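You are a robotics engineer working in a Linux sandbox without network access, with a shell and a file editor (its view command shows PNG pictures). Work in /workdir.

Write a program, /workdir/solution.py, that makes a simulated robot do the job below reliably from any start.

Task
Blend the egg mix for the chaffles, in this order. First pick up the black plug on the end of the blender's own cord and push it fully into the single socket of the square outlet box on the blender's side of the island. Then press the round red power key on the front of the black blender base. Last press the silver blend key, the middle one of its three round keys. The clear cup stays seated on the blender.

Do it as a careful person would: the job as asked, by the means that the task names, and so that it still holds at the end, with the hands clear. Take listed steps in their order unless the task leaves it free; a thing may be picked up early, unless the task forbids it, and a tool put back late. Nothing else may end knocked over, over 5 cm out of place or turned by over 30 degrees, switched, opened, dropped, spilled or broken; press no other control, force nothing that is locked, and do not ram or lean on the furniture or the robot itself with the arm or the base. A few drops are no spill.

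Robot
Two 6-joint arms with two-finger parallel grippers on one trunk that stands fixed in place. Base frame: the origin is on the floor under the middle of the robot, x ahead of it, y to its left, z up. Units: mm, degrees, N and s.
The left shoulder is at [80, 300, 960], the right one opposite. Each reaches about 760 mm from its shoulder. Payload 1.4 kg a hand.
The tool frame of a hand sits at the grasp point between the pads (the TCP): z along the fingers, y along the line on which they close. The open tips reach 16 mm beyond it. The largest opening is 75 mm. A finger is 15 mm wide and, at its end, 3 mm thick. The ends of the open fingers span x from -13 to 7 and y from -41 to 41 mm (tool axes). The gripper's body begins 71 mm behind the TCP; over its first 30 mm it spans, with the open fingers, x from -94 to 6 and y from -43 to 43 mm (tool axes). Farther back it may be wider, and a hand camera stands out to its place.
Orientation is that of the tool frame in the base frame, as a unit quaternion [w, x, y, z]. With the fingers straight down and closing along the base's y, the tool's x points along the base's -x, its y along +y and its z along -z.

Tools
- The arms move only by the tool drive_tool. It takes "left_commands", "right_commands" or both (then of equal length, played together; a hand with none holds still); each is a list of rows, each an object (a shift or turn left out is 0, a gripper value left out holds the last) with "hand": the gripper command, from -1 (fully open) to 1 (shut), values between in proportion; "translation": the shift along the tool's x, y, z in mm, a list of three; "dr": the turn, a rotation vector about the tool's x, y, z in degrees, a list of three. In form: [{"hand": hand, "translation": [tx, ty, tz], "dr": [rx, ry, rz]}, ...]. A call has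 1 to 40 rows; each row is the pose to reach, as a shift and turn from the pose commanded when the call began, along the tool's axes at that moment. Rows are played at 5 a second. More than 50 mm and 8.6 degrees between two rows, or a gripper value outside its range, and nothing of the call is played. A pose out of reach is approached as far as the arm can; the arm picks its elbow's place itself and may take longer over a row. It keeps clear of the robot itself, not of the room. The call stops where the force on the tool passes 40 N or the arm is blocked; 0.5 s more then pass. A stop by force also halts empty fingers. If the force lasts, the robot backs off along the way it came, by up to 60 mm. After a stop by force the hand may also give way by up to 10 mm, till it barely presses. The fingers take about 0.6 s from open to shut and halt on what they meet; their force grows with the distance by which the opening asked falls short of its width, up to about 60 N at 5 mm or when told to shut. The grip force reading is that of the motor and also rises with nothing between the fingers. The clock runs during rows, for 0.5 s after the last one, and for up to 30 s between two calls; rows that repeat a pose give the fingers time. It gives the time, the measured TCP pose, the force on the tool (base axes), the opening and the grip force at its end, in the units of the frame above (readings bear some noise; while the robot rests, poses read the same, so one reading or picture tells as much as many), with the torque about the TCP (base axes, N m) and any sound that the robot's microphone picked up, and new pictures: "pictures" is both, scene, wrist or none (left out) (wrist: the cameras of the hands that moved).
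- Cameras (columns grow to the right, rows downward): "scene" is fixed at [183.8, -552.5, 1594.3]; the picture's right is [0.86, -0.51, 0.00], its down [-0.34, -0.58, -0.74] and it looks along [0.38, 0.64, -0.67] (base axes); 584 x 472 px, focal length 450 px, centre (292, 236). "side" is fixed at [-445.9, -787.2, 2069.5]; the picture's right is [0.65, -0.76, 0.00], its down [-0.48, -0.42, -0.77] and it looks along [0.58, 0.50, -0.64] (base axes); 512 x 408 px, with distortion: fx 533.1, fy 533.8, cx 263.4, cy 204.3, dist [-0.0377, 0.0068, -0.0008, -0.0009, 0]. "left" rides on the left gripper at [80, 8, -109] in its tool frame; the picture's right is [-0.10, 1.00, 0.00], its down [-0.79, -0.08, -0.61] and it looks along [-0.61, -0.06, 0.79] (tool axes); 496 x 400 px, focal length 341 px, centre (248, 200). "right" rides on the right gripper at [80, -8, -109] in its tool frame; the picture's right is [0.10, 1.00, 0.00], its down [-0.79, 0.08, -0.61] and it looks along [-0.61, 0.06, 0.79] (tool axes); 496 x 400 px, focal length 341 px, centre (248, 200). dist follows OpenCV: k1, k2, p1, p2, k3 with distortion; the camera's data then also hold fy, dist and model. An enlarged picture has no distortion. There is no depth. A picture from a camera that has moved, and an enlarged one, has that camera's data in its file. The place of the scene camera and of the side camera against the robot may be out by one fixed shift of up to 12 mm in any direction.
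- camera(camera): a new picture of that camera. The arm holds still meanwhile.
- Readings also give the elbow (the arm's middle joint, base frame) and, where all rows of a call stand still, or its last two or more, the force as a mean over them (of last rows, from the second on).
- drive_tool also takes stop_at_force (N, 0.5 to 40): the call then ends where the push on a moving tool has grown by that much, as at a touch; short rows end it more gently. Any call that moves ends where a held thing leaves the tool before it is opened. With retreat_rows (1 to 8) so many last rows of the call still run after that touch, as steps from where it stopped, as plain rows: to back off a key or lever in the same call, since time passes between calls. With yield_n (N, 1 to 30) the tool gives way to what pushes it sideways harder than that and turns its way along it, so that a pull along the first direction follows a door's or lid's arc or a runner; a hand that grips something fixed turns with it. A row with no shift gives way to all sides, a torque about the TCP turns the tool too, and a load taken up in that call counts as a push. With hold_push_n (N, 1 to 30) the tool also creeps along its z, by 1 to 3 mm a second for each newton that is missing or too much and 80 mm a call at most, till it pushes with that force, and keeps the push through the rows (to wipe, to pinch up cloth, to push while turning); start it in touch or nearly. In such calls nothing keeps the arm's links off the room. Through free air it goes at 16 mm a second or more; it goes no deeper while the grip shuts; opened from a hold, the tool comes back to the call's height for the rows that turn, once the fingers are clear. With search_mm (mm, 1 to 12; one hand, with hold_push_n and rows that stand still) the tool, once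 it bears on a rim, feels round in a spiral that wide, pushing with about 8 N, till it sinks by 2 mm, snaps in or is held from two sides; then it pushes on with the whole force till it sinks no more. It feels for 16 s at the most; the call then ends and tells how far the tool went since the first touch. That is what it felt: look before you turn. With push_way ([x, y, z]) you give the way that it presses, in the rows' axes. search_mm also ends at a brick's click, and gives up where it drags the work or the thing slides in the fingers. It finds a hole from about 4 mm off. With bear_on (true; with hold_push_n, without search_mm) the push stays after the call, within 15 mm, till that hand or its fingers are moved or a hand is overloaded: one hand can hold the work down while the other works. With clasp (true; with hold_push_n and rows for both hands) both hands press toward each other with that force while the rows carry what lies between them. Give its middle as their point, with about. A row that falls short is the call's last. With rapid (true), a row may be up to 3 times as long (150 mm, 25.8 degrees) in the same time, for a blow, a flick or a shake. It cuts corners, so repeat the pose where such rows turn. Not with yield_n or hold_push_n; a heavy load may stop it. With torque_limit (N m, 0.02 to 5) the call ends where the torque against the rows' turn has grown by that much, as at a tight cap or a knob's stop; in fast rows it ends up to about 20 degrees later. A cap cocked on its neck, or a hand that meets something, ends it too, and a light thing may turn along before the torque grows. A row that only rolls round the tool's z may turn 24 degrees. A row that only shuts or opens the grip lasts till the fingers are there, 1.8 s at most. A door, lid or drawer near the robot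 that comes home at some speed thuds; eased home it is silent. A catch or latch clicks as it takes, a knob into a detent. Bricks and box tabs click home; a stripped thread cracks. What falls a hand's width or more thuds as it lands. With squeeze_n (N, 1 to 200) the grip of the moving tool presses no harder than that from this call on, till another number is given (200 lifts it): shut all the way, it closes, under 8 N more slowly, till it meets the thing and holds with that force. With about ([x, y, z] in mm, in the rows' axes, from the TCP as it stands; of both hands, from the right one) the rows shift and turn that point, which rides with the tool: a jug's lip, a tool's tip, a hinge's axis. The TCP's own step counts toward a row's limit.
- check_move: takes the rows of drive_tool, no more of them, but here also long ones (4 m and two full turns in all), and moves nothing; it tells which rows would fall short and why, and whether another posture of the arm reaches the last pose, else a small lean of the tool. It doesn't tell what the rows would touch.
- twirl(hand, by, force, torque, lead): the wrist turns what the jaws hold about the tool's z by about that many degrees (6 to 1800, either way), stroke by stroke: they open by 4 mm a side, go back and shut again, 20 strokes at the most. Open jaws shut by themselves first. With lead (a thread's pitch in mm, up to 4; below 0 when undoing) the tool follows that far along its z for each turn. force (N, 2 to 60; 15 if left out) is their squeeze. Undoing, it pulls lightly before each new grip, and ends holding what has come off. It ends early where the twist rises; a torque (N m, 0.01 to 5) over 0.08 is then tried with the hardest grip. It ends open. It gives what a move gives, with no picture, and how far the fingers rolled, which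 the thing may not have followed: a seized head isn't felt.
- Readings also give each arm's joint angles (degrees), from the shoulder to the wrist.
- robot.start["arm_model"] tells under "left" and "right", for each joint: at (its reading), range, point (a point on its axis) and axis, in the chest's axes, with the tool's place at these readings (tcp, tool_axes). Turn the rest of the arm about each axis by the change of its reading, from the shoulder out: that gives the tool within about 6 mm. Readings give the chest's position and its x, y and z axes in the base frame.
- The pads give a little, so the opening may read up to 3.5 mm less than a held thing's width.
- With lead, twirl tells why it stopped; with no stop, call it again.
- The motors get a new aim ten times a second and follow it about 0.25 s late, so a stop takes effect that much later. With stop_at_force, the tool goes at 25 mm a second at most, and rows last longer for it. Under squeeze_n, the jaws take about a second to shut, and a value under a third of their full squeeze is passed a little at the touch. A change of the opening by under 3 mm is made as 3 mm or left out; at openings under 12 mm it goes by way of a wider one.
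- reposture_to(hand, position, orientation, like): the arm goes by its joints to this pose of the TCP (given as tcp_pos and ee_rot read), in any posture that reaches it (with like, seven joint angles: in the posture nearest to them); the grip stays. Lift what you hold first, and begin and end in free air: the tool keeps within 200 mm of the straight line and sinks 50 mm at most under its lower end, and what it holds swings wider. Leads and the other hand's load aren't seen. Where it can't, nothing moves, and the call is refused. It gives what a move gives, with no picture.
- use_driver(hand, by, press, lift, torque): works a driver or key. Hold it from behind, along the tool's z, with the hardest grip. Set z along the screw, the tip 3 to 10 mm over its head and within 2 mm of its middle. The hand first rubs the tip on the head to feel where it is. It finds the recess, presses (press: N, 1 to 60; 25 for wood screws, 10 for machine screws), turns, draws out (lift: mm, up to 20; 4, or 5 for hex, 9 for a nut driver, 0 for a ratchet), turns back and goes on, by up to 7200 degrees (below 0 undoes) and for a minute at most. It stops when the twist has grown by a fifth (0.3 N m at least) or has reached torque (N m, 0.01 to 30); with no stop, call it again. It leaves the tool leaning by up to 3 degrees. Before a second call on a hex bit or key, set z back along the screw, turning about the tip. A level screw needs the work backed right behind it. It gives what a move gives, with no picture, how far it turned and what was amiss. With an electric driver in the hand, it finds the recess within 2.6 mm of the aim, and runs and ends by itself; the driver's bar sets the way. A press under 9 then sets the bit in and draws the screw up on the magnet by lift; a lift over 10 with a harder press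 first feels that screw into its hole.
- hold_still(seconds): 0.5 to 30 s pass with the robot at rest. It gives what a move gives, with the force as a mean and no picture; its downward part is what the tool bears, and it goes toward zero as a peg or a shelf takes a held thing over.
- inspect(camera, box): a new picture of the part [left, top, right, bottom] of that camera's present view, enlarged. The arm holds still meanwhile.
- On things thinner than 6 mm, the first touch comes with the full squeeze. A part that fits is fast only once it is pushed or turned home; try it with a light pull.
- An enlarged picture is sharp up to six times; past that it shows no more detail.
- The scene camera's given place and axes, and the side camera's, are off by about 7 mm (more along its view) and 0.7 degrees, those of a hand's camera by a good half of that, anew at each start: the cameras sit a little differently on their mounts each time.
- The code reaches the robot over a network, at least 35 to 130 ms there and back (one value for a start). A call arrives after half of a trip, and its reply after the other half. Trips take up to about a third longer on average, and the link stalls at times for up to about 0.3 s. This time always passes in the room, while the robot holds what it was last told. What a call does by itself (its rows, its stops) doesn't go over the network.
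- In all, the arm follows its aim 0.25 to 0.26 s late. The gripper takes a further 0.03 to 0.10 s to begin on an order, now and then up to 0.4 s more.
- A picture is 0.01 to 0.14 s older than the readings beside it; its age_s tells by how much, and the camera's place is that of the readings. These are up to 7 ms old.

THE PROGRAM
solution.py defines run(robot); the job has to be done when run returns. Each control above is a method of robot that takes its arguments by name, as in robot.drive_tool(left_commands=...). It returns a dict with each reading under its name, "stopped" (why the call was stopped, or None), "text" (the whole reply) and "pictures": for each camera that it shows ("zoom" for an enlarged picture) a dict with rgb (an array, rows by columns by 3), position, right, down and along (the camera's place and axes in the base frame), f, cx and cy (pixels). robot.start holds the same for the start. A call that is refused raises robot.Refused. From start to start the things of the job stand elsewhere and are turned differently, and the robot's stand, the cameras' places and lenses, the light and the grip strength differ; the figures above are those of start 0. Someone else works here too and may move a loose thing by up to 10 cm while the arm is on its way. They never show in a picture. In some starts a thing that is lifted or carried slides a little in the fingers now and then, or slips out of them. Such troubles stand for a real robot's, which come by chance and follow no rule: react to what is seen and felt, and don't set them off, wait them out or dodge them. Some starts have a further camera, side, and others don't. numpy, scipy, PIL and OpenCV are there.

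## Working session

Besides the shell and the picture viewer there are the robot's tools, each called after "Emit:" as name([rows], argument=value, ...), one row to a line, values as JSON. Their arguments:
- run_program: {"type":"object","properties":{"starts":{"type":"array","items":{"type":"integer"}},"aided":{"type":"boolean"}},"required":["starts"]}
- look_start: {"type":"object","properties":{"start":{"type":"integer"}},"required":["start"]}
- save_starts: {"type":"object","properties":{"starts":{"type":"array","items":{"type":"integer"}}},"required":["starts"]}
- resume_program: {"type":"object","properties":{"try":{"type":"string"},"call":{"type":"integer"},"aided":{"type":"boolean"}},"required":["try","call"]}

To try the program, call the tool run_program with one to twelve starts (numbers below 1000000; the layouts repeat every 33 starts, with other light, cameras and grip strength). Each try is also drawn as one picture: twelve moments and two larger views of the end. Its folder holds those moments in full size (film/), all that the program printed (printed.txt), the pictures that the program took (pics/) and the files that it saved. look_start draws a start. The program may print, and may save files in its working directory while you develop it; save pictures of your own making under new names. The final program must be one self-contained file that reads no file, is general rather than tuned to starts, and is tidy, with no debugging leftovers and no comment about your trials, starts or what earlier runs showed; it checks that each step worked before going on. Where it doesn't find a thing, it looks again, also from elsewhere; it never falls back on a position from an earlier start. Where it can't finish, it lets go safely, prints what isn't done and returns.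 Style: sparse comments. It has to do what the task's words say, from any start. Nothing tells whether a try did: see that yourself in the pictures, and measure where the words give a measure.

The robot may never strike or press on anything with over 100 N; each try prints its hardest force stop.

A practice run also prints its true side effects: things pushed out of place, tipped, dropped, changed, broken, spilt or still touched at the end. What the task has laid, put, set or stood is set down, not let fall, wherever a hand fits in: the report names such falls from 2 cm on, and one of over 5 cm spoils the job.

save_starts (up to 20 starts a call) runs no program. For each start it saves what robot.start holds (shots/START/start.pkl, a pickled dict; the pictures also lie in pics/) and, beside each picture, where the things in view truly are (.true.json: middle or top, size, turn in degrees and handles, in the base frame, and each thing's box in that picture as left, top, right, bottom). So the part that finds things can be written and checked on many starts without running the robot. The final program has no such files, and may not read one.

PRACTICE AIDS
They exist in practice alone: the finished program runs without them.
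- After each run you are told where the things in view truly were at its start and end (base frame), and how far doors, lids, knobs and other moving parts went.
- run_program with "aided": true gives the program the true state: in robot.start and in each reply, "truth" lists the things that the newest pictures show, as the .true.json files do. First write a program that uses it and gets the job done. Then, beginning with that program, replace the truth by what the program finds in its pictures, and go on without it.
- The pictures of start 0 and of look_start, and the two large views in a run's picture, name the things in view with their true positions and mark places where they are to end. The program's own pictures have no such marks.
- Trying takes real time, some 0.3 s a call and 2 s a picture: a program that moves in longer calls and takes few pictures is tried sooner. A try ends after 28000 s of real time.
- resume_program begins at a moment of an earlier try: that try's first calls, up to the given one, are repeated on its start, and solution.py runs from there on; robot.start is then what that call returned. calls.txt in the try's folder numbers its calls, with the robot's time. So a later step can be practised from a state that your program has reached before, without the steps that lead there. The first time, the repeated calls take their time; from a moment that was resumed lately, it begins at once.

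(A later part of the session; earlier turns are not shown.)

View /workdir/view/a.png

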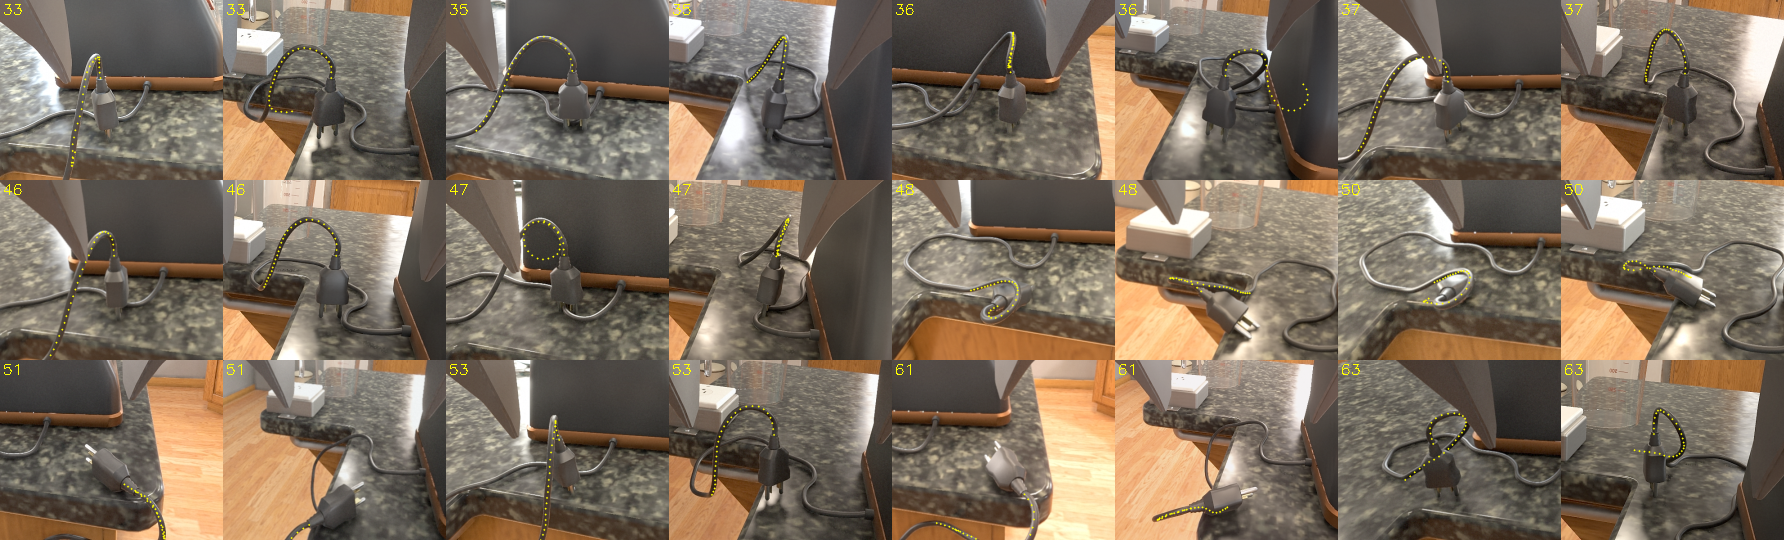

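```bash
cd /workdir; wc -l src/*.py dev/*.py; cat src/a_geom.py src/b_shape.py src/c_view.py
```

```text
    81 src/a_geom.py
   122 src/b_shape.py
   268 src/c_view.py
    74 src/cc_things.py
   174 src/d_arm.py
    88 src/e_find.py
   122 src/ee_plan.py
   326 src/f_job.py
     9 dev/build.py
    23 dev/cord0.py
    53 dev/cord1.py
    62 dev/core.py
    13 dev/data.py
     3 dev/devsol.py
    11 dev/ds.py
    16 dev/e1.py
    23 dev/e2.py
    15 dev/e3.py
    26 dev/exp.py
    12 dev/fake.py
    12 dev/findplug.py
    30 dev/fingfit.py
    15 dev/grid.py
    20 dev/keyrect.py
    46 dev/kin.py
    35 dev/lib.py
    15 dev/mont.py
    23 dev/plugfit.py
    26 dev/prep.py
    31 dev/prep2.py
    18 dev/rec.py
    37 dev/sockfit.py
    20 dev/stiff.py
    11 dev/summ.py
     6 dev/t1.py
    12 dev/t2.py
     8 dev/t3.py
    34 dev/t4.py
    21 dev/t5.py
    43 dev/t6.py
    24 dev/tune.py
  2008 total
"""Plug the blender in, then press its power key and its blend key."""
import functools
import itertools

import cv2
import numpy as np
from numpy.lib.stride_tricks import sliding_window_view
from numpy.linalg import inv, norm
from scipy.spatial import ConvexHull
from scipy.spatial.transform import Rotation

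X, Y, Z = np.eye(3)


# ---------------------------------------------------------------- geometry

def unit(v):
    return v / (norm(v, axis=-1, keepdims=True) + 1e-12)


def rot(degrees):
    degrees = np.array(degrees, float)
    return Rotation.from_rotvec(degrees.reshape(-1, 3), degrees=True).as_matrix().reshape(degrees.shape + (3,))


def turn_of(R):
    return Rotation.from_matrix(R[..., :3, :3].reshape(-1, 3, 3)).as_rotvec(degrees=True).reshape(R.shape[:-2] + (3,))


def pose(at=(0, 0, 0), R=np.eye(3)):
    T = np.zeros(np.broadcast_shapes(np.shape(at)[:-1], R.shape[:-2]) + (4, 4))
    T[..., :3, :3], T[..., :3, 3], T[..., 3, 3] = R, at, 1
    return T


def apply(T, points):
    """One pose on many points, or many poses on one point."""
    return np.asarray(points, float) @ T[..., :3, :3].swapaxes(-1, -2) + T[..., :3, 3]


def placed(R, point, at):
    """The pose with axes R whose own point lies at a place."""
    return pose(at - R @ point, R)


def nudged(T, shift=(0, 0, 0), turn=(0, 0, 0)):
    return pose(T[..., :3, 3] + shift, rot(turn) @ T[..., :3, :3])


def backed(T, back, up=0):
    return nudged(T, Z * up - T[..., :3, 2] * back)


def offset(A, B):
    """Shift (mm) and turn (degrees) that take pose A to pose B, in base axes."""
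    return np.concatenate([(B - A)[..., :3, 3], turn_of(B @ inv(A))], -1)


def gap(A, B):
    d = offset(A, B)
    return norm(d[:3]), norm(d[3:])


def heading(v):
    return np.degrees(np.arctan2(v[..., 1], v[..., 0]))


def level(azimuth):
    return rot(Z * azimuth) @ X


def pointing(azimuth, tilt, roll=0):
    """Hand axes with the fingers raised by tilt from straight down, toward azimuth."""
    turn = np.multiply.outer
    return rot(turn(azimuth, Z)) @ rot(turn(tilt, -Y)) @ np.diag([-1.0, 1.0, -1.0]) @ rot(turn(roll, Z))


def combinations(*values):
    return np.array(list(itertools.product(*values)), float).T


# ------------------------------------------------------------------ shapes

def ring(z, a, b, r, at=(0, 0), steps=5):
    """A rounded rectangle with half sides a and b at height z."""
    r = min(r, a, b)
    angle = np.linspace(0, np.pi / 2, steps)
    quarter = np.c_[a - r + r * np.cos(angle), b - r + r * np.sin(angle)]
    xy = np.vstack([quarter * s for s in ((1, 1), (-1, 1), (-1, -1), (1, -1))]) + at
    return np.c_[xy, np.full(len(xy), z)]


def loft(*sections, **options):
    return np.vstack([ring(*s, **options) for s in sections])


def loop(points):
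    points = np.asarray(points, float)
    return np.stack([points, np.roll(points, -1, 0)], 1)


def oblong(x, y, a, b):
    return loop([(x - a, y - b, 0), (x + a, y - b, 0), (x + a, y + b, 0), (x - a, y + b, 0)])


def circle(x, y, r, z=0):
    angle = np.arange(32) * np.pi / 16
    return loop(np.c_[x + r * np.cos(angle), y + r * np.sin(angle), np.full(32, z)])


def spread(segments, step):
    """Evenly spaced points on a list of segments, with their directions."""
    along = segments[:, 1] - segments[:, 0]
    length = norm(along, axis=1)
    ends = np.cumsum(length)
    s = np.arange(step / 2, ends[-1], step)
    i = np.searchsorted(ends, s)
    tangent = along[i] / length[i, None]
    return segments[i, 1] - tangent * (ends[i] - s)[:, None], tangent, i


class Shape:
    """A union of convex pieces, with marks: (segments, the way their face looks).

    A light shape is brighter than what lies round it and than its marks. Its outline below floor is left out.
    """

    def __init__(self, pieces, marks=(), step=1.5, contrast=0.001, light=False, floor=-np.inf):
        hulls = [ConvexHull(p) for p in pieces]
        self.pieces = [h.points[h.vertices] for h in hulls]
        planes = [np.unique(h.equations.round(5), axis=0) for h in hulls]
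        self.planes = np.vstack(planes)
        self.first = np.cumsum([0] + [len(p) for p in planes[:-1]])
        self.marks = [(spread(m, step)[:2], face) for m, face in marks]
        self.step, self.contrast, self.light, self.floor = step, contrast, light, floor
        corners = np.vstack(self.pieces)
        self.middle = (corners.min(0) + corners.max(0)) / 2
        self.radius = norm(corners - self.middle, axis=1).max()
        self.corners = corners
        self.sketches = {}

    def skin(self):
        """Points on the surface, for tests of clearance."""
        edges = np.vstack([piece[ConvexHull(piece).simplices[:, :2]] for piece in self.pieces])
        return np.vstack([self.corners, spread(edges, 25)[0]])

    def depth(self, eye, points):
        """How far before each point its ray from the eye enters the shape (-inf: a miss)."""
        rays = points - eye
        reach = norm(rays, axis=1)
        slope = (rays / reach[:, None]) @ self.planes[:, :3].T
        t = -(self.planes[:, :3] @ eye + self.planes[:, 3]) / np.where(slope == 0, 1e-12, slope)
        enter = np.maximum.reduceat(np.where(slope < 0, t, 0), self.first, axis=1)
        leave = np.minimum.reduceat(np.where(slope >= 0, t, np.inf), self.first, axis=1)
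        return reach - np.where(enter < leave, enter, np.inf).min(1)

    def distance(self, points):
        """A lower bound on each point's distance from the shape; below 0 inside it."""
        d = points @ self.planes[:, :3].T + self.planes[:, 3]
        return np.maximum.reduceat(d, self.first, axis=1).min(1)

    def outline(self, eye):
        """Points of the visible edges, as seen from eye, with their outward normals."""
        ahead = unit(self.middle - eye)
        right = unit(np.cross(ahead, np.eye(3)[np.argmin(abs(ahead))]))
        axes = np.stack([right, np.cross(ahead, right), ahead], 1)
        reach = norm(self.middle - eye)
        segments = []
        for piece in self.pieces:
            seen = (piece - eye) @ axes
            flat = (seen[:, :2] / seen[:, 2:] * reach).astype(np.float32)
            segments.append(loop(piece[cv2.convexHull(flat, returnPoints=False)[:, 0]]))
        points, tangent, _ = spread(np.vstack(segments), self.step)
        across = np.cross(tangent, unit(points - eye))
        normals = unit(across)
        keep = (self.depth(eye, points + 0.3 * normals) < -2) & (points[:, 2] > self.floor)
        keep &= np.random.default_rng(0).random(len(points)) < norm(across, axis=1)
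        found = [(points[keep], normals[keep])]
        for (points, tangent), face in self.marks:
            rays = unit(points - eye)
            keep = (rays @ face < -0.15) & (self.depth(eye, points) < 2)
            found.append((points[keep], unit(np.cross(tangent, rays))[keep]))
        return [np.vstack(part) for part in zip(*found)]

    def sketch(self, toward, edges=64, fills=16):
        """A fixed number of outline points and inner points for a way of looking."""
        key = tuple(np.round(toward * 9).astype(int))
        if key not in self.sketches:
            ahead = unit(np.array(key, float))
            eye = self.middle - ahead * 8 * self.radius
            points, normals = self.outline(eye)
            pick = np.linspace(0, len(points) - 1, edges).astype(int)
            inner = points - normals * self.radius * 0.12
            deep = np.ones(len(inner), bool)
            for side in (np.cross(normals, ahead), -np.cross(normals, ahead), -normals):
                deep &= np.isfinite(self.depth(eye, inner + side * self.radius * 0.1))
            inner = np.vstack([inner[deep], self.middle])
            inner = inner[np.linspace(0, len(inner) - 1, fills).astype(int)]
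            self.sketches[key] = points[pick], normals[pick], inner
        return self.sketches[key]


# ---------------------------------------------------------------- pictures

K1, K2, K3, K4 = 1.5, 2.0, 0.5, 2.0


def frame_of(picture):
    axes = np.stack([picture[k] for k in ('right', 'down', 'along')], 1)
    return pose(picture['position'], Rotation.from_matrix(axes).as_matrix())


class View:
    """A picture and its camera. hiders: (shape, pose) pairs that stand in the way."""

    def __init__(self, picture, frame=None, hiders=()):
        self.rgb = picture['rgb']
        self.size = np.array(self.rgb.shape[1::-1])
        self.f = float(picture['f'])
        self.centre = np.array([picture['cx'], picture['cy']]) - 0.5
        self.frame = frame_of(picture) if frame is None else frame
        self.hiders = list(hiders)
        self.tone = cv2.GaussianBlur(np.sqrt(self.rgb / np.float32(255) + 0.01), (0, 0), 0.6)
        fine = self.tone - cv2.GaussianBlur(self.tone, (0, 0), 2)
        self.rough = np.sqrt(sum((cv2.Sobel(fine, -1, *d) / 8) ** 2 for d in ((1, 0), (0, 1))).mean(2))
        # The level of noise and texture that an edge has to stand out from.
        self.grain = cv2.medianBlur(np.clip(self.rough * 8000, 4, 255).astype(np.uint8), 31) / np.float32(8000)
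        r, _, b = np.moveaxis(cv2.blur(self.tone, (5, 5)), 2, 0)
        smooth = 1 / (1 + (cv2.blur(self.rough, (5, 5)) / (K4 * np.percentile(self.grain, 10))) ** 2)
        self.plain = smooth - np.clip((r - b) / (r + b) * 10 - 1.5, 0, 1)
        self.maps = {}

    @property
    def eye(self):
        return self.frame[:3, 3]

    def shift(self, T):
        self.frame = T @ self.frame
        self.hiders = [(shape, T @ place) for shape, place in self.hiders]

    def project(self, points):
        seen = apply(inv(self.frame), points)
        return seen[..., :2] / np.maximum(seen[..., 2:], 1) * self.f + self.centre

    def ray(self, pixel):
        flat = (np.asarray(pixel, float) - self.centre) / self.f
        return unit(np.concatenate([flat, np.ones_like(flat[..., :1])], -1) @ self.frame[:3, :3].T)

    def on_level(self, pixel, z):
        ray = self.ray(pixel)
        return self.eye + ray * (z - self.eye[2]) / np.minimum(ray[..., 2:], -1e-3)

    def shows(self, points, margin=4):
        pixels = self.project(points)
        seen = ((pixels > margin) & (pixels < self.size - margin)).all(1)
        for shape, place in self.hiders:
            back = inv(place)
            seen &= shape.depth(apply(back, self.eye), apply(back, points)) < 0
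        return seen

    def profiles(self, pixels, normals, reach, shape):
        """Strength (0 to 1) of a sharp edge at each pixel's distance along the normals."""
        across = np.arange(-reach - 5, reach + 6)[None, None, :, None]
        along = np.arange(-3, 4)[None, :, None, None]
        n = normals[:, None, None]
        grid = (pixels[:, None, None] + across * n + along * n[..., ::-1] * [1, -1]).astype(np.float32)
        grid = grid.reshape(len(pixels), -1, 2)
        line = cv2.remap(self.tone, grid, None, cv2.INTER_LINEAR, borderMode=cv2.BORDER_REPLICATE)
        line = line.reshape(len(pixels), 7, -1, 3).mean(1)
        slope = (line[:, 2:] - line[:, :-2]) / 2
        sharp = slope[:, 4:-4] - (slope[:, 1:-7] + slope[:, 7:-1]) / 2
        sharp = np.where(sharp * slope[:, 4:-4] > 0, np.minimum(abs(sharp), abs(slope[:, 4:-4])), 0)
        power = (sharp ** 2).mean(2)
        if shape.light:
            power *= slope[:, 4:-4].sum(2) < 0
        around = cv2.dilate(power, np.ones((1, 5), np.uint8))
        u, v = pixels.round().astype(int).T
        return power / (around + (K1 * self.grain[v, u, None]) ** 2 + shape.contrast ** 2)

    def evidence(self, cell, contrast):
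        """Coarse maps of edges, one for each of 8 directions, and a last one of smooth grey."""
        if (cell, contrast) not in self.maps:
            size = tuple(int(n) for n in self.size // cell)
            pool = np.ones((2 * cell + 1,) * 2, np.uint8)
            floor = (K2 * self.grain) ** 2 + contrast ** 2
            v, u = np.mgrid[-8:9, -8:9].astype(np.float32)
            maps = []
            for angle in np.arange(8) * np.pi / 8:
                n, t = u * np.cos(angle) + v * np.sin(angle), v * np.cos(angle) - u * np.sin(angle)
                narrow, wide = (n * np.exp(-0.5 * ((n / s) ** 2 + (t / 2.5) ** 2)) for s in (0.7, 2.2))
                kernel = narrow / (narrow * n).sum() - wide / (wide * n).sum()
                power = (cv2.filter2D(self.tone, -1, kernel.astype(np.float32)) ** 2).mean(2)
                maps.append(cv2.dilate(power / (power + floor), pool))
            usual = cv2.blur(np.mean(maps, 0), (9 * cell,) * 2)
            maps = [m - K3 * usual for m in maps]
            maps.append(self.plain)
            maps = [m[cell // 2::cell, cell // 2::cell][:size[1], :size[0]] for m in maps]
            self.maps[cell, contrast] = np.clip(np.array(maps) * 100, -100, 100).astype(np.int8)
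        return self.maps[cell, contrast]


def edge_terms(view, shape, T, reach):
    """Edge profiles along the shape's outline, and how a change of pose moves each point."""
    points, normals = shape.outline(apply(inv(T), view.eye))
    points, normals = apply(T, points), normals @ T[:3, :3].T
    seen = view.shows(points)
    share = seen.mean()
    points, normals = points[seen], normals[seen]
    if len(points) < 12:
        return None
    pixels = view.project(points)
    tangent = view.project(points + 0.1 * np.cross(normals, unit(points - view.eye))) - pixels
    flat = unit(tangent[:, ::-1] * [1, -1])
    scale = ((view.project(points + 0.1 * normals) - pixels) * flat).sum(1) * 10
    flat, scale = flat * np.sign(scale)[:, None], abs(scale)
    lever = np.cross(points - T[:3, 3], normals) * np.pi / 180
    return view.profiles(pixels, flat, reach, shape), np.c_[normals, lever] * scale[:, None], share


def support(view, shape, T):
    """Mean edge strength on the visible outline, and the share of it that is visible."""
    terms = edge_terms(view, shape, T, 1)
    return (0.0, 0.0) if terms is None else (terms[0].max(1).mean(), terms[2])


def fit(views, shape, T, trust=(20, 10), slack=None, start=None, blur=(2, 1.2, 0.7, 0.4, 0.2)):
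    """Fit a shape's pose to the edges in several views.

    trust: how far (mm, degrees) the pose may lie from T; slack: the same for what each
    view sees, from the common pose. Returns the common pose and each view's own.
    """
    def weight(sigma):
        sigma = np.asarray(sigma, float)
        return np.diag(1 / (np.repeat(sigma, 3) if len(sigma) == 2 else sigma) ** 2)

    prior, count = T, len(views)
    own = [S.copy() for S in start or [T] * count]
    slack = [weight(s) for s in slack or [(0.02, 0.02)] * count]
    for width in blur:
        terms = []
        for view, S in zip(views, own):
            sigma = max(0.8, width * view.f / norm(S[:3, 3] - view.eye))
            reach = int(2.5 * sigma + 2)
            terms.append((edge_terms(view, shape, S, reach), sigma, np.arange(-reach, reach + 1)))
        step = np.zeros((count + 1, 6))
        for _ in range(5):
            A, b = np.zeros((count + 1, 6, count + 1, 6)), np.zeros((count + 1, 6))
            A[0, :, 0] += weight(trust)
            b[0] += weight(trust) @ offset(T, prior)
            for i, (found, sigma, s) in enumerate(terms, 1):
                W, apart = slack[i - 1], offset(T, own[i - 1])
                A[0, :, 0] += W
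                A[i, :, i] += W
                A[0, :, i] -= W
                A[i, :, 0] -= W
                b[0] += W @ apart
                b[i] -= W @ apart
                if found is not None:
                    strength, J, _ = found
                    near = strength ** 2 * np.exp(-0.5 * ((s - (J @ step[i])[:, None]) / sigma) ** 2)
                    mass = near.sum(1) + 1e-9
                    w = mass / (mass + 0.25) / (sigma ** 2 + 1)
                    A[i, :, i] += J.T @ (J * w[:, None])
                    b[i] += J.T @ (w * (near @ s) / mass)
            step = np.linalg.solve(A.reshape(b.size, -1), b.ravel()).reshape(-1, 6)
        T, *own = [nudged(S, d[:3], d[3:]) for S, d in zip([T] + own, step)]
    return T, own


def scan(view, shape, poses, span, grain=1.0):
    """Slide each pose across the picture by up to span mm; gives scores and the best places."""
    poses = np.array(poses)
    middles = poses[:, :3, :3] @ shape.middle + poses[:, :3, 3]
    scale = view.f / np.median((middles - view.eye) @ view.frame[:3, 2])
    cell = max(1, round(grain * scale))
    half = int(np.ceil(span * scale / cell))
    side = 2 * half + 1
    maps = np.pad(view.evidence(cell, shape.contrast), ((0, 0), (side, side), (side, side)))
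    windows = sliding_window_view(maps, (side, side), axis=(1, 2))
    towards = np.einsum('nji,nj->ni', poses[:, :3, :3], unit(middles - view.eye))
    edge, normal, fill = (np.array(part) @ poses[:, :3, :3].transpose(0, 2, 1)
                          for part in zip(*map(shape.sketch, towards)))
    points = np.concatenate([edge, fill], 1) + poses[:, None, :3, 3]
    pixels = view.project(points)
    count = edge.shape[1]
    tangent = np.cross(normal, unit(points[:, :count] - view.eye))
    du, dv = np.moveaxis(view.project(points[:, :count] + tangent) - pixels[:, :count], 2, 0)
    kind = np.full(points.shape[:2], 8)
    kind[:, :count] = np.round(np.arctan2(du, -dv) * 8 / np.pi).astype(int) % 8
    corner = np.clip((pixels + 0.5) // cell + side - half, 0, np.array(windows.shape[2:0:-1]) - 1).astype(int)
    scores, places = [], []
    for i in range(0, len(poses), 50):
        total = windows[kind[i:i + 50], corner[i:i + 50, :, 1], corner[i:i + 50, :, 0]]
        total = total.sum(1, dtype=np.int16).reshape(len(total), -1)
        scores.append(total.max(1) / (100 * kind.shape[1]))
        places.append(total.argmax(1))
    slide = (np.stack(np.divmod(np.concatenate(places), side)[::-1], 1) - half) * cell
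    reach = norm(middles - view.eye, axis=1, keepdims=True)
    poses[:, :3, 3] += view.eye + view.ray(view.project(middles) + slide) * reach - middles
    return np.concatenate(scores), poses


def quality(view, shape, T):
    """Edge support, marked down where much of the outline is out of sight."""
    strength, share = support(view, shape, T)
    return strength * min(1, 0.4 + share)


def locate(view, shape, poses, span, trust=(10, 4), tries=6, grain=1.0):
    """The best fit near any of the poses, as (quality, pose)."""
    scores, places = scan(view, shape, poses, span, grain)
    found = [(0.0, poses[0])]
    for i in np.argsort(-scores)[:tries]:
        T = fit([view], shape, places[i], trust)[0]
        if gap(places[i], T)[1] < 3 * trust[1]:
            found.append((quality(view, shape, T), T))
    return max(found, key=lambda f: f[0])


def around(view, T, depths=(0,), turns=()):
    """A pose, moved along the line of sight and turned about each axis."""
    ray = unit(T[:3, 3] - view.eye)
    turns = [np.zeros(3)] + [axis * t for t in turns for axis in (X, Y, Z, -X, -Y, -Z)]
    return [nudged(T, ray * d, turn) for d in depths for turn in turns]


def blobs(strength, levels, smallest):
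    """Outlines of the patches above each level."""
    for threshold in levels:
        mask = cv2.morphologyEx((strength > threshold).astype(np.uint8), cv2.MORPH_OPEN, np.ones((3, 3)))
        for contour in cv2.findContours(mask, cv2.RETR_EXTERNAL, cv2.CHAIN_APPROX_NONE)[0]:
            if cv2.contourArea(contour) > smallest:
                yield contour[:, 0].astype(np.float32)


def distinct(ranked, apart, count):
    """The best of (score, pose) pairs that lie apart from one another."""
    kept = []
    for score, T in sorted(ranked, key=lambda r: -r[0]):
        if all(norm(T[:3, 3] - K[:3, 3]) > apart for _, K in kept):
            kept.append((score, T))
            if len(kept) == count:
                break
    return kept


def white_squares(view):
    """Poses of what may be the socket's plate."""
    found = []
    for contour in blobs(view.rgb.min(2), range(60, 250, 15), 150):
        flat = view.on_level(contour, WORKTOP + PLATE_HEIGHT)[:, :2].astype(np.float32)
        middle, (a, b), angle = cv2.minAreaRect(flat)
        filled = cv2.contourArea(flat) / (a * b + 1)
        if 62 < min(a, b) and max(a, b) < 135 and filled > 0.7:
            score = filled - abs(np.log(a / 90)) - abs(np.log(b / 90))
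            found.append((score, pose([*middle, WORKTOP + PLATE_HEIGHT], rot(Z * angle))))
    return [T for _, T in distinct(found, 40, 3)]


def red_discs(view):
    """Places of what may be the power key."""
    r, g, b = np.moveaxis(cv2.blur(view.rgb.astype(np.float32), (3, 3)), 2, 0)
    found = []
    for contour in blobs((r - 1.8 * g + 0.8 * b) / (r + 30), (0.14, 0.18, 0.22, 0.27, 0.33), 40):
        middle, (a, b), _ = cv2.fitEllipse(contour)
        filled = cv2.contourArea(contour) / (np.pi / 4 * a * b + 1)
        place = view.eye + view.ray(middle) * view.f * 21 / (max(a, b) + 1)
        if 0.9 < filled < 1.1 and min(a, b) > 0.5 * max(a, b) and abs(place[2] - WORKTOP - KEY_HEIGHT) < 70:
            found.append((min(a, b) / max(a, b) - 5 * abs(1 - filled), pose(place)))
    return [T[:3, 3] for _, T in distinct(found, 60, 3)]
```

```bash
cd /workdir; cat src/cc_things.py src/d_arm.py src/e_find.py
```

```text
# ------------------------------------------------------------------ things

def plug_shape():
    """Origin: the middle of the face that bears the pins. z: toward the cord. x: from pin to pin."""
    pieces = [loft((0, 15, 9, 4.4), (1, 16, 10, 5.4), (7.6, 16, 10, 5.4), (13.7, 13.5, 9.9, 4.9)),
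              loft((13.7, 13.5, 9.9, 4.9), (27.9, 14, 10.2, 5.4), (36, 6.6, 7, 5)),
              loft((36, 6, 6, 6), (48, 3.9, 3.9, 3.9))]
    for side in (-1, 1):
        pieces.append(loft((0, 2.4, 2.4, 2.4), (-17, 2.4, 2.4, 2.4), (-19, 1.2, 1.2, 1.2), at=(9.5 * side, 0), steps=4))
        pieces.append(loft((0, 0.75, 3.2, 0), (-12, 0.75, 3.2, 0), at=(6.35 * side, 0), steps=1))
    return Shape(pieces, step=1.0)


def socket_shape():
    """Origin: the middle of the plate's top. x: from slot to slot. y: toward the earth hole."""
    arc = np.linspace(0, np.pi / 2, 5)
    top = [(5 * np.sin(t) - 5, 38 + 5 * np.cos(t), 38 + 5 * np.cos(t), 0.7 + 5 * np.cos(t)) for t in arc]
    marks = [oblong(6.35, 0, 1.15, 4.45), oblong(-6.35, 0, 1.15, 3.45), circle(0, 11.9, 2.5),
             circle(0, 0, 17.8), circle(0, 0, 17.3)[:, ::-1]]
    for y in (-30, 30):
        marks += [circle(0, y, 3), oblong(0, y, 2.8, 0.4)]
    return Shape([loft((-45, 43, 43, 5.7), *top, steps=4)], [(np.vstack(marks), Z)], 1.2, 0.004, light=True, floor=-7)


def panel_shape():
    """Origin: the face of the middle key. x: to the right. z: out of the panel."""
    keys = [loft((-4, 10.7, 10.7, 10.7), (0, 10.7, 10.7, 10.7), at=(x, 0), steps=7) for x in (-36, 0, 36)]
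    marks = [oblong(0, 33.3, 21.8, 9.3), oblong(0, 18.3, 54.4, 45.4), oblong(0, 18.3, 53.6, 44.6)]
    return Shape(keys, [(np.vstack(marks) - Z * 4, Z)], 1.5, 0.004)


def finger_shape(width, margin=0):
    """Both fingers in the tool frame."""
    sections = [(16, -3.5, 5.3, 2), (-12.5, -25.9, 6, 7.5), (-53, -49, 7, 24), (-72, -55, 7, 28)]
    pieces = []
    for side in (-1, 1):
        rings = [[(x, side * (width / 2 + y), z + margin) for x, thick in ((back - margin, 2), (front + margin, t))
                  for y in (-margin, thick + margin)] for z, back, front, t in sections]
        pieces += [np.vstack(rings[:2]), np.vstack(rings[1:])]
    return Shape(pieces, step=1.0, contrast=0.003, floor=-40)


@functools.lru_cache
def hand_shape(width):
    """Fingers, palm, wrist and camera in the tool frame."""
    wrist = loft((-90, 34, 34, 34), (-210, 38, 38, 38), at=(-44, 0), steps=3)
    camera = apply(pose([84, 0, -116], rot(Y * -37.6)), loft((-14, 14, 21, 0), (14, 14, 21, 0), steps=1))
    bar = loft((-122, 48, 13, 0), (-108, 48, 13, 0), at=(36, 0), steps=1)
    palm = loft((-52, 49, width / 2 + 24, 0), (-100, 49, 50, 0), at=(-43, 0), steps=1)
    return Shape(finger_shape(width).pieces + [palm, wrist, camera, bar])


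def resting_poses():
    """The plug on its pins, leaning, on a flat side and on a narrow side, at every turn, over the origin."""
    poses = []
    for lean in (X * 0, X * 23, X * 45, X * 68, X * 90, Y * 93):
        for turn in range(0, 360 if lean.any() else 180, 15):
            R = rot(Z * turn) @ rot(lean)
            middle = R @ PLUG.middle
            poses.append(pose([-middle[0], -middle[1], -(PLUG.corners @ R[2]).min()], R))
    return np.array(poses)


PLUG, SOCKET, PANEL = plug_shape(), socket_shape(), panel_shape()
PALM = Shape([loft((-62, 52, 50, 5), (-150, 52, 50, 5), at=(-43, 0))])
BLENDER = Shape([loft((0, 93, 114, 20), (212, 76, 80, 20)), loft((212, 55, 55, 55), (380, 55, 55, 55), at=(0, 20))])
WORKTOP = 914
PLATE_HEIGHT, KEY_HEIGHT = 45, 103        # above the worktop
PANEL_SLOPE = rot(X * 66.4)
BASE_BEHIND_KEYS = 94
PIN_TIPS, WAIST = -19 * Z, 19 * Z         # in the plug's frame
PAD, FINGERTIP = np.array([-1, 0, 9.0]), np.array([1, 0, 16.0])


# -------------------------------------------------------------------- arms

JOINTS = [0, 1, 3, 4, 5, 6]
STIFFNESS = np.array([80, 80, 80, 10, 10, 10.0])     # N m per radian
JOINT_MARGINS = [[0, 0], [0, 0], [14, 0], [4, -4], [4, -4], [0, 0]]
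OPEN, SHUT = -1.0, 1.0


class Failed(Exception):
    """The job cannot go on."""


class Missed(Failed):
    """The plug is not where or as it should be; another go may help."""


def between(A, B, step, turn):
    d = offset(A, B)
    count = max(1, int(np.ceil(max(norm(d[:3]) / step, norm(d[3:]) / turn))))
    return [nudged(A, d[:3] * i / count, d[3:] * i / count) for i in range(1, count + 1)]


def opening(width):
    return 1 - width / 37.5


class Arm:
    """One arm and its camera. pose is the reading, corrected by what the camera has seen."""

    def __init__(self, robot, side):
        self.robot, self.side = robot, side
        model, chest = robot.start['arm_model'][side], np.array(robot.start['chest position'])
        self.rest, self.range, self.points, self.axes = (
            np.array(model[k], float)[JOINTS] for k in ('at', 'range', 'point', 'axis'))
        self.points, self.axes = self.points + chest, unit(self.axes)
        self.home = pose(model['tcp'] + chest, Rotation.from_matrix(np.transpose(model['tool_axes'])).as_matrix())
        self.bias = np.eye(4)
        self.held = None            # the plug's pose in this hand
        self.read(robot.start)
        self.aim = self.reading
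        picture = robot.start['pictures'][side]
        self.size = np.array(picture['rgb'].shape[1::-1])
        self.f = picture['f']
        self.mount = self.given_mount = inv(self.reading) @ frame_of(picture)
        self.calibrated = self.calibrate(View(picture))

    @property
    def pose(self):
        return self.reading @ self.bias

    def read(self, reply):
        w, *xyz = reply[self.side + '_ee_rot']
        self.reading = pose(reply[self.side + '_tcp_pos'], Rotation.from_quat([*xyz, w]).as_matrix())
        self.joints = np.array(reply[self.side + '_joint angles'])[JOINTS]
        self.width = reply[self.side + '_grip_width']

    def calibrate(self, view):
        """Find how the camera sits on its mount from the fingers that it shows."""
        fingers = finger_shape(self.width)
        score, hand = locate(view, fingers, around(view, self.pose, (-12, -6, 0, 6, 12)), 12, (4, 0.1), 3)
        if score > 0.7:
            self.mount = inv(hand) @ view.frame
        dbg('calib', self.side, score, offset(self.pose, hand))  #DBG
        return score > 0.7

    def correct(self, seen, true, sigma):
        """Correct the reading so that a thing seen at one pose comes to lie at its true one."""
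        J = np.eye(6)
        J[:3, 3:] = np.radians(np.cross(np.eye(3), seen[:3, 3] - self.pose[:3, 3])).T
        usual = np.array([3, 3, 6, 3, 3, 3.0])
        A = np.vstack([J / np.array(sigma)[:, None], np.diag(1 / usual)])
        d = np.linalg.lstsq(A, np.r_[offset(seen, true) / sigma, np.zeros(6)], rcond=None)[0]
        change = nudged(self.pose, d[:3], d[3:]) @ inv(self.pose)
        self.bias = inv(self.reading) @ change @ self.pose
        return change

    def forward(self, joints):
        """The tool's pose and its Jacobian (mm and degrees per degree)."""
        turns = rot((joints - self.rest)[..., None] * self.axes)
        steps = pose(self.points - (turns @ self.points[..., None])[..., 0], turns)
        links = np.stack(list(itertools.accumulate(np.moveaxis(steps, -3, 0), np.matmul)), -3)
        T = links[..., -1, :, :] @ self.home @ self.bias
        points, axes = ((links[..., :3, :3] @ v[..., None])[..., 0] for v in (self.points, self.axes))
        levers = T[..., None, :3, 3] - points - links[..., :3, 3]
        return T, np.concatenate([np.radians(np.cross(axes, levers)), axes], -1).swapaxes(-1, -2)

    def solve(self, goals):
        """Joint angles for one pose or many, and by how many degrees they keep off their limits."""
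        joints, scale = np.broadcast_to(self.rest, np.shape(goals)[:-2] + (6,)), np.repeat([1, 3.5], 3)
        for _ in range(14):
            T, J = self.forward(joints)
            error, J = offset(T, goals) * scale, J * scale[:, None]
            JT = J.swapaxes(-1, -2)
            step = (JT @ np.linalg.solve(J @ JT + 0.01 * np.eye(6), error[..., None]))[..., 0]
            joints = np.clip(joints + step / np.maximum(1, abs(step).max(-1, keepdims=True) / 30), *self.range.T)
        low, high = (self.range + JOINT_MARGINS).T
        return joints, np.where(norm(error, axis=-1) < 0.3, np.minimum(joints - low, high - joints).min(-1), -100)

    def play(self, poses, grip=None, **options):
        """Drive through commanded poses."""
        poses = [self.aim] + [T @ inv(self.bias) for T in poses]
        poses = [T for A, B in zip(poses, poses[1:]) for T in between(A, B, 48, 8.3)]
        for first in range(0, len(poses), 40):
            aims = poses[first:first + 40]
            rows = [dict(translation=T[:3, 3].tolist(), dr=turn_of(T).tolist()) for T in inv(self.aim) @ aims]
            if grip is not None:
                rows[0]['hand'] = grip
            reply = self.robot.drive_tool(**{self.side + '_commands': rows}, **options)
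            self.read(reply)
            self.aim = self.reading if reply['stopped'] or gap(self.reading, aims[-1])[0] > 30 else aims[-1]
            if reply['stopped']:
                dbg('STOP', self.side, reply['stopped'])  #DBG
                break
        return reply

    def move(self, *goals, step=35, turn=7, **options):
        """Go by the poses, making up for the way the hand now lags behind its command."""
        lag, here, poses = offset(self.pose, self.aim @ self.bias), self.pose, []
        for goal in goals:
            ways = [goal]
            if gap(here, goal)[1] > 45:
                # Large turns follow the joints, so that none meets its limit on the way.
                turns = self.forward(np.linspace(*self.solve(np.array([here, goal]))[0], 7))[0][:, :3, :3]
                ways[:0] = pose(np.linspace(here[:3, 3], goal[:3, 3], 7), turns)[1:-1]
            for way in ways:
                poses += between(here, way, step, turn)
                here = way
        return self.play([nudged(T, lag[:3], lag[3:]) for T in poses + [here]], **options)

    def settle(self, goal, within=2.0, **options):
        for _ in range(3):
            self.move(goal, **options)
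            if gap(self.pose, goal)[0] < within:
                break

    def grip(self, command, rows=3, **options):
        return self.play([self.aim @ self.bias] * rows, command, **options)

    def pushing(self, T, force, at):
        """The pose to command so that the soft arm stands at T while the point `at` pushes with force."""
        joints = self.solve(T)[0]
        here, J = self.forward(joints)
        torque = (np.degrees(J[:3]).T @ force + J[3:].T @ np.cross(at - T[:3, 3], force)) / 1000
        return self.forward(joints + np.degrees(torque / STIFFNESS))[0] @ inv(here) @ T

    def hiders(self, margin=1.0):
        return [(finger_shape(self.width, margin), self.pose), (PALM, self.pose)]

    def view(self, picture):
        self.reading = frame_of(picture) @ inv(self.given_mount)
        return View(picture, self.pose @ self.mount, self.hiders())

    def look(self, box=None):
        if box is None:
            return self.view(self.robot.camera(camera=self.side)['pictures'][self.side])
        return self.view(self.robot.inspect(camera=self.side, box=[int(round(n)) for n in box])['pictures']['zoom'])

    def zoom(self, at, size):
        """An enlarged picture about a place, size mm high."""
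        x, y, z = apply(inv(self.pose @ self.mount), at)
        z = max(z, 30)
        half = np.clip(size * self.f / z / self.size[1], 1 / 6, 1) * self.size / 2
        middle = np.clip(np.array([x, y]) * self.f / z + self.size / 2, half, self.size - half)
        return self.look(np.r_[middle - half, middle + half])

    def lookouts(self, at, azimuth, dip, distance):
        """Poses in reach that show a place clear of the fingers, the nearest to the wish first."""
        changes = itertools.product((0, -10, 10, -20, 20), (0, -5, -10, -15), (0, 30, 60, 100, 150))
        for turn, flatter, farther in sorted(changes, key=lambda c: abs(c[0]) / 7 - c[1] / 5 + c[2] / 40):
            eye = at - rot(Z * (azimuth + turn)) @ rot(Y * (dip + flatter)) @ X * (distance + farther)
            R = pointing(azimuth + turn, 66 - dip - flatter)
            T = pose(eye - R @ self.mount[:3, 3], R)
            if self.solve(T)[1] > 3:
                yield T
# ----------------------------------------------------------------- finding

def find_socket(arm):
    """Look for the socket from where the hand stands; its level top also corrects the hand's pose."""
    for guess in white_squares(arm.look()):
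        view = arm.zoom(guess[:3, 3], 150)
        turns = [nudged(guess, turn=Z * (quarter + t)) for quarter in range(0, 360, 90) for t in (-5, 0, 5)]
        poses = [P for T in turns for P in around(view, T, (-25, -12, 0, 12, 25))]
        score, seen = locate(view, SOCKET, poses, 16, tries=8)
        seen = max((fit([view], SOCKET, seen @ pose(R=rot(Z * t)), (3, 2), blur=(0.7, 0.4, 0.2))[0] for t in range(0, 360, 90)),
                   key=lambda T: quality(view, SOCKET, T))
        dbg('socket', score, quality(view, SOCKET, seen), seen[:3, 3], turn_of(seen))  #DBG
        if quality(view, SOCKET, seen) > 0.55:
            return set_level(arm, seen, np.eye(3), PLATE_HEIGHT, 0.5)


def find_panel(arm):
    """Look for the three keys from where the hand stands."""
    for place in red_discs(arm.look()):
        facing = heading(place - (arm.pose @ arm.mount)[:3, 3]) - 90
        view = arm.zoom(place + level(facing) * 30 + Z * 15, 150)
        place = min(red_discs(view), key=lambda p: norm(p - place), default=place)
        turns = [pose(place, rot(Z * (facing + t)) @ PANEL_SLOPE) @ pose(X * 36) for t in range(-60, 61, 10)]
        poses = [P for T in turns for P in around(view, T, range(-30, 31, 10))]
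        score, seen = locate(view, PANEL, poses, 12, (15, 5), tries=8)
        dbg('panel', score, seen[:3, 3], turn_of(seen @ pose(R=PANEL_SLOPE.T)))  #DBG
        if score > 0.75:
            return set_level(arm, seen, PANEL_SLOPE, KEY_HEIGHT, 1.5)


def set_level(arm, seen, slope, height, doubt):
    """Correct the hand's pose by a thing that stands on the worktop, and give that thing's pose."""
    def ideal(T):
        return pose([*T[:2, 3], WORKTOP + height], rot(Z * heading(T[:3, 0])) @ slope)

    return ideal(arm.correct(seen, ideal(seen), [1e3, 1e3, 3, doubt, doubt, 1e3]) @ seen)


def plug_guesses(view, middle, blender):
    """The likeliest resting poses of the plug near a place on the worktop."""
    resting, ranked = resting_poses(), []
    pitch = 36 * view.f / norm(middle - view.eye)
    for pixel in itertools.product(*(np.arange(pitch / 2, n, pitch) for n in view.size)):
        place = view.on_level(pixel, WORKTOP + 25)
        if norm(place - middle) < 260 and BLENDER.distance(apply(inv(blender), [place]))[0] > -15:
            poses = resting.copy()
            poses[:, :3, 3] += place - Z * 25
            ranked += sorted(zip(*scan(view, PLUG, poses, 19)), key=lambda r: -r[0])[:3]
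    found = []
    for score, T in sorted(ranked, key=lambda r: -r[0])[:12]:
        T = fit([view], PLUG, T, (15, 8))[0]
        found.append((likeness(view, T), T))
    return found


def likeness(view, T):
    """How well the plug at T explains a picture: sharp edges round a smooth, grey inside."""
    inner = apply(T, PLUG.sketch(T[:3, :3].T @ unit(apply(T, PLUG.middle) - view.eye))[2])
    inner = inner[view.shows(inner)]
    if len(inner) < 4:
        return 0.0
    u, v = view.project(inner).round().astype(int).T
    return quality(view, PLUG, T) - 0.5 * max(0, 0.6 - view.plain[v, u].mean())


def follow(view, shape, T, span=10, trust=(8, 4), enough=0.75):
    """Fit a shape that is expected near T; gives (quality, pose)."""
    near = fit([view], shape, T, trust)[0]
    found = [(quality(view, shape, near) if gap(T, near)[1] < 3 * trust[1] else 0.0, near)]
    if found[0][0] < enough:
        found.append(locate(view, shape, around(view, T, (-span, 0, span), (trust[1], 2 * trust[1])), span, trust))
    return max(found, key=lambda f: f[0])


def read_display(view, panel):
    """Which parts of the blender's display are lit."""
    x, y = np.meshgrid(np.arange(-20.5, 20.5, 0.33), np.arange(25.3, 41.3, 0.33))
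    pixels = view.project(apply(panel, np.stack([x, y, np.full_like(x, -4)], -1))).astype(np.float32)
    shade = cv2.remap(view.rgb, pixels, None, cv2.INTER_LINEAR).mean(2)
    dark, bright = np.percentile(shade, (15, 90))
    return (shade > dark + max(50, 0.6 * (bright - dark))).astype(np.uint8)


def display_differs(a, b):
    near = np.ones((5, 5), np.uint8)
    return (a > cv2.dilate(b, near)).mean() + (b > cv2.dilate(a, near)).mean() > 0.012
```

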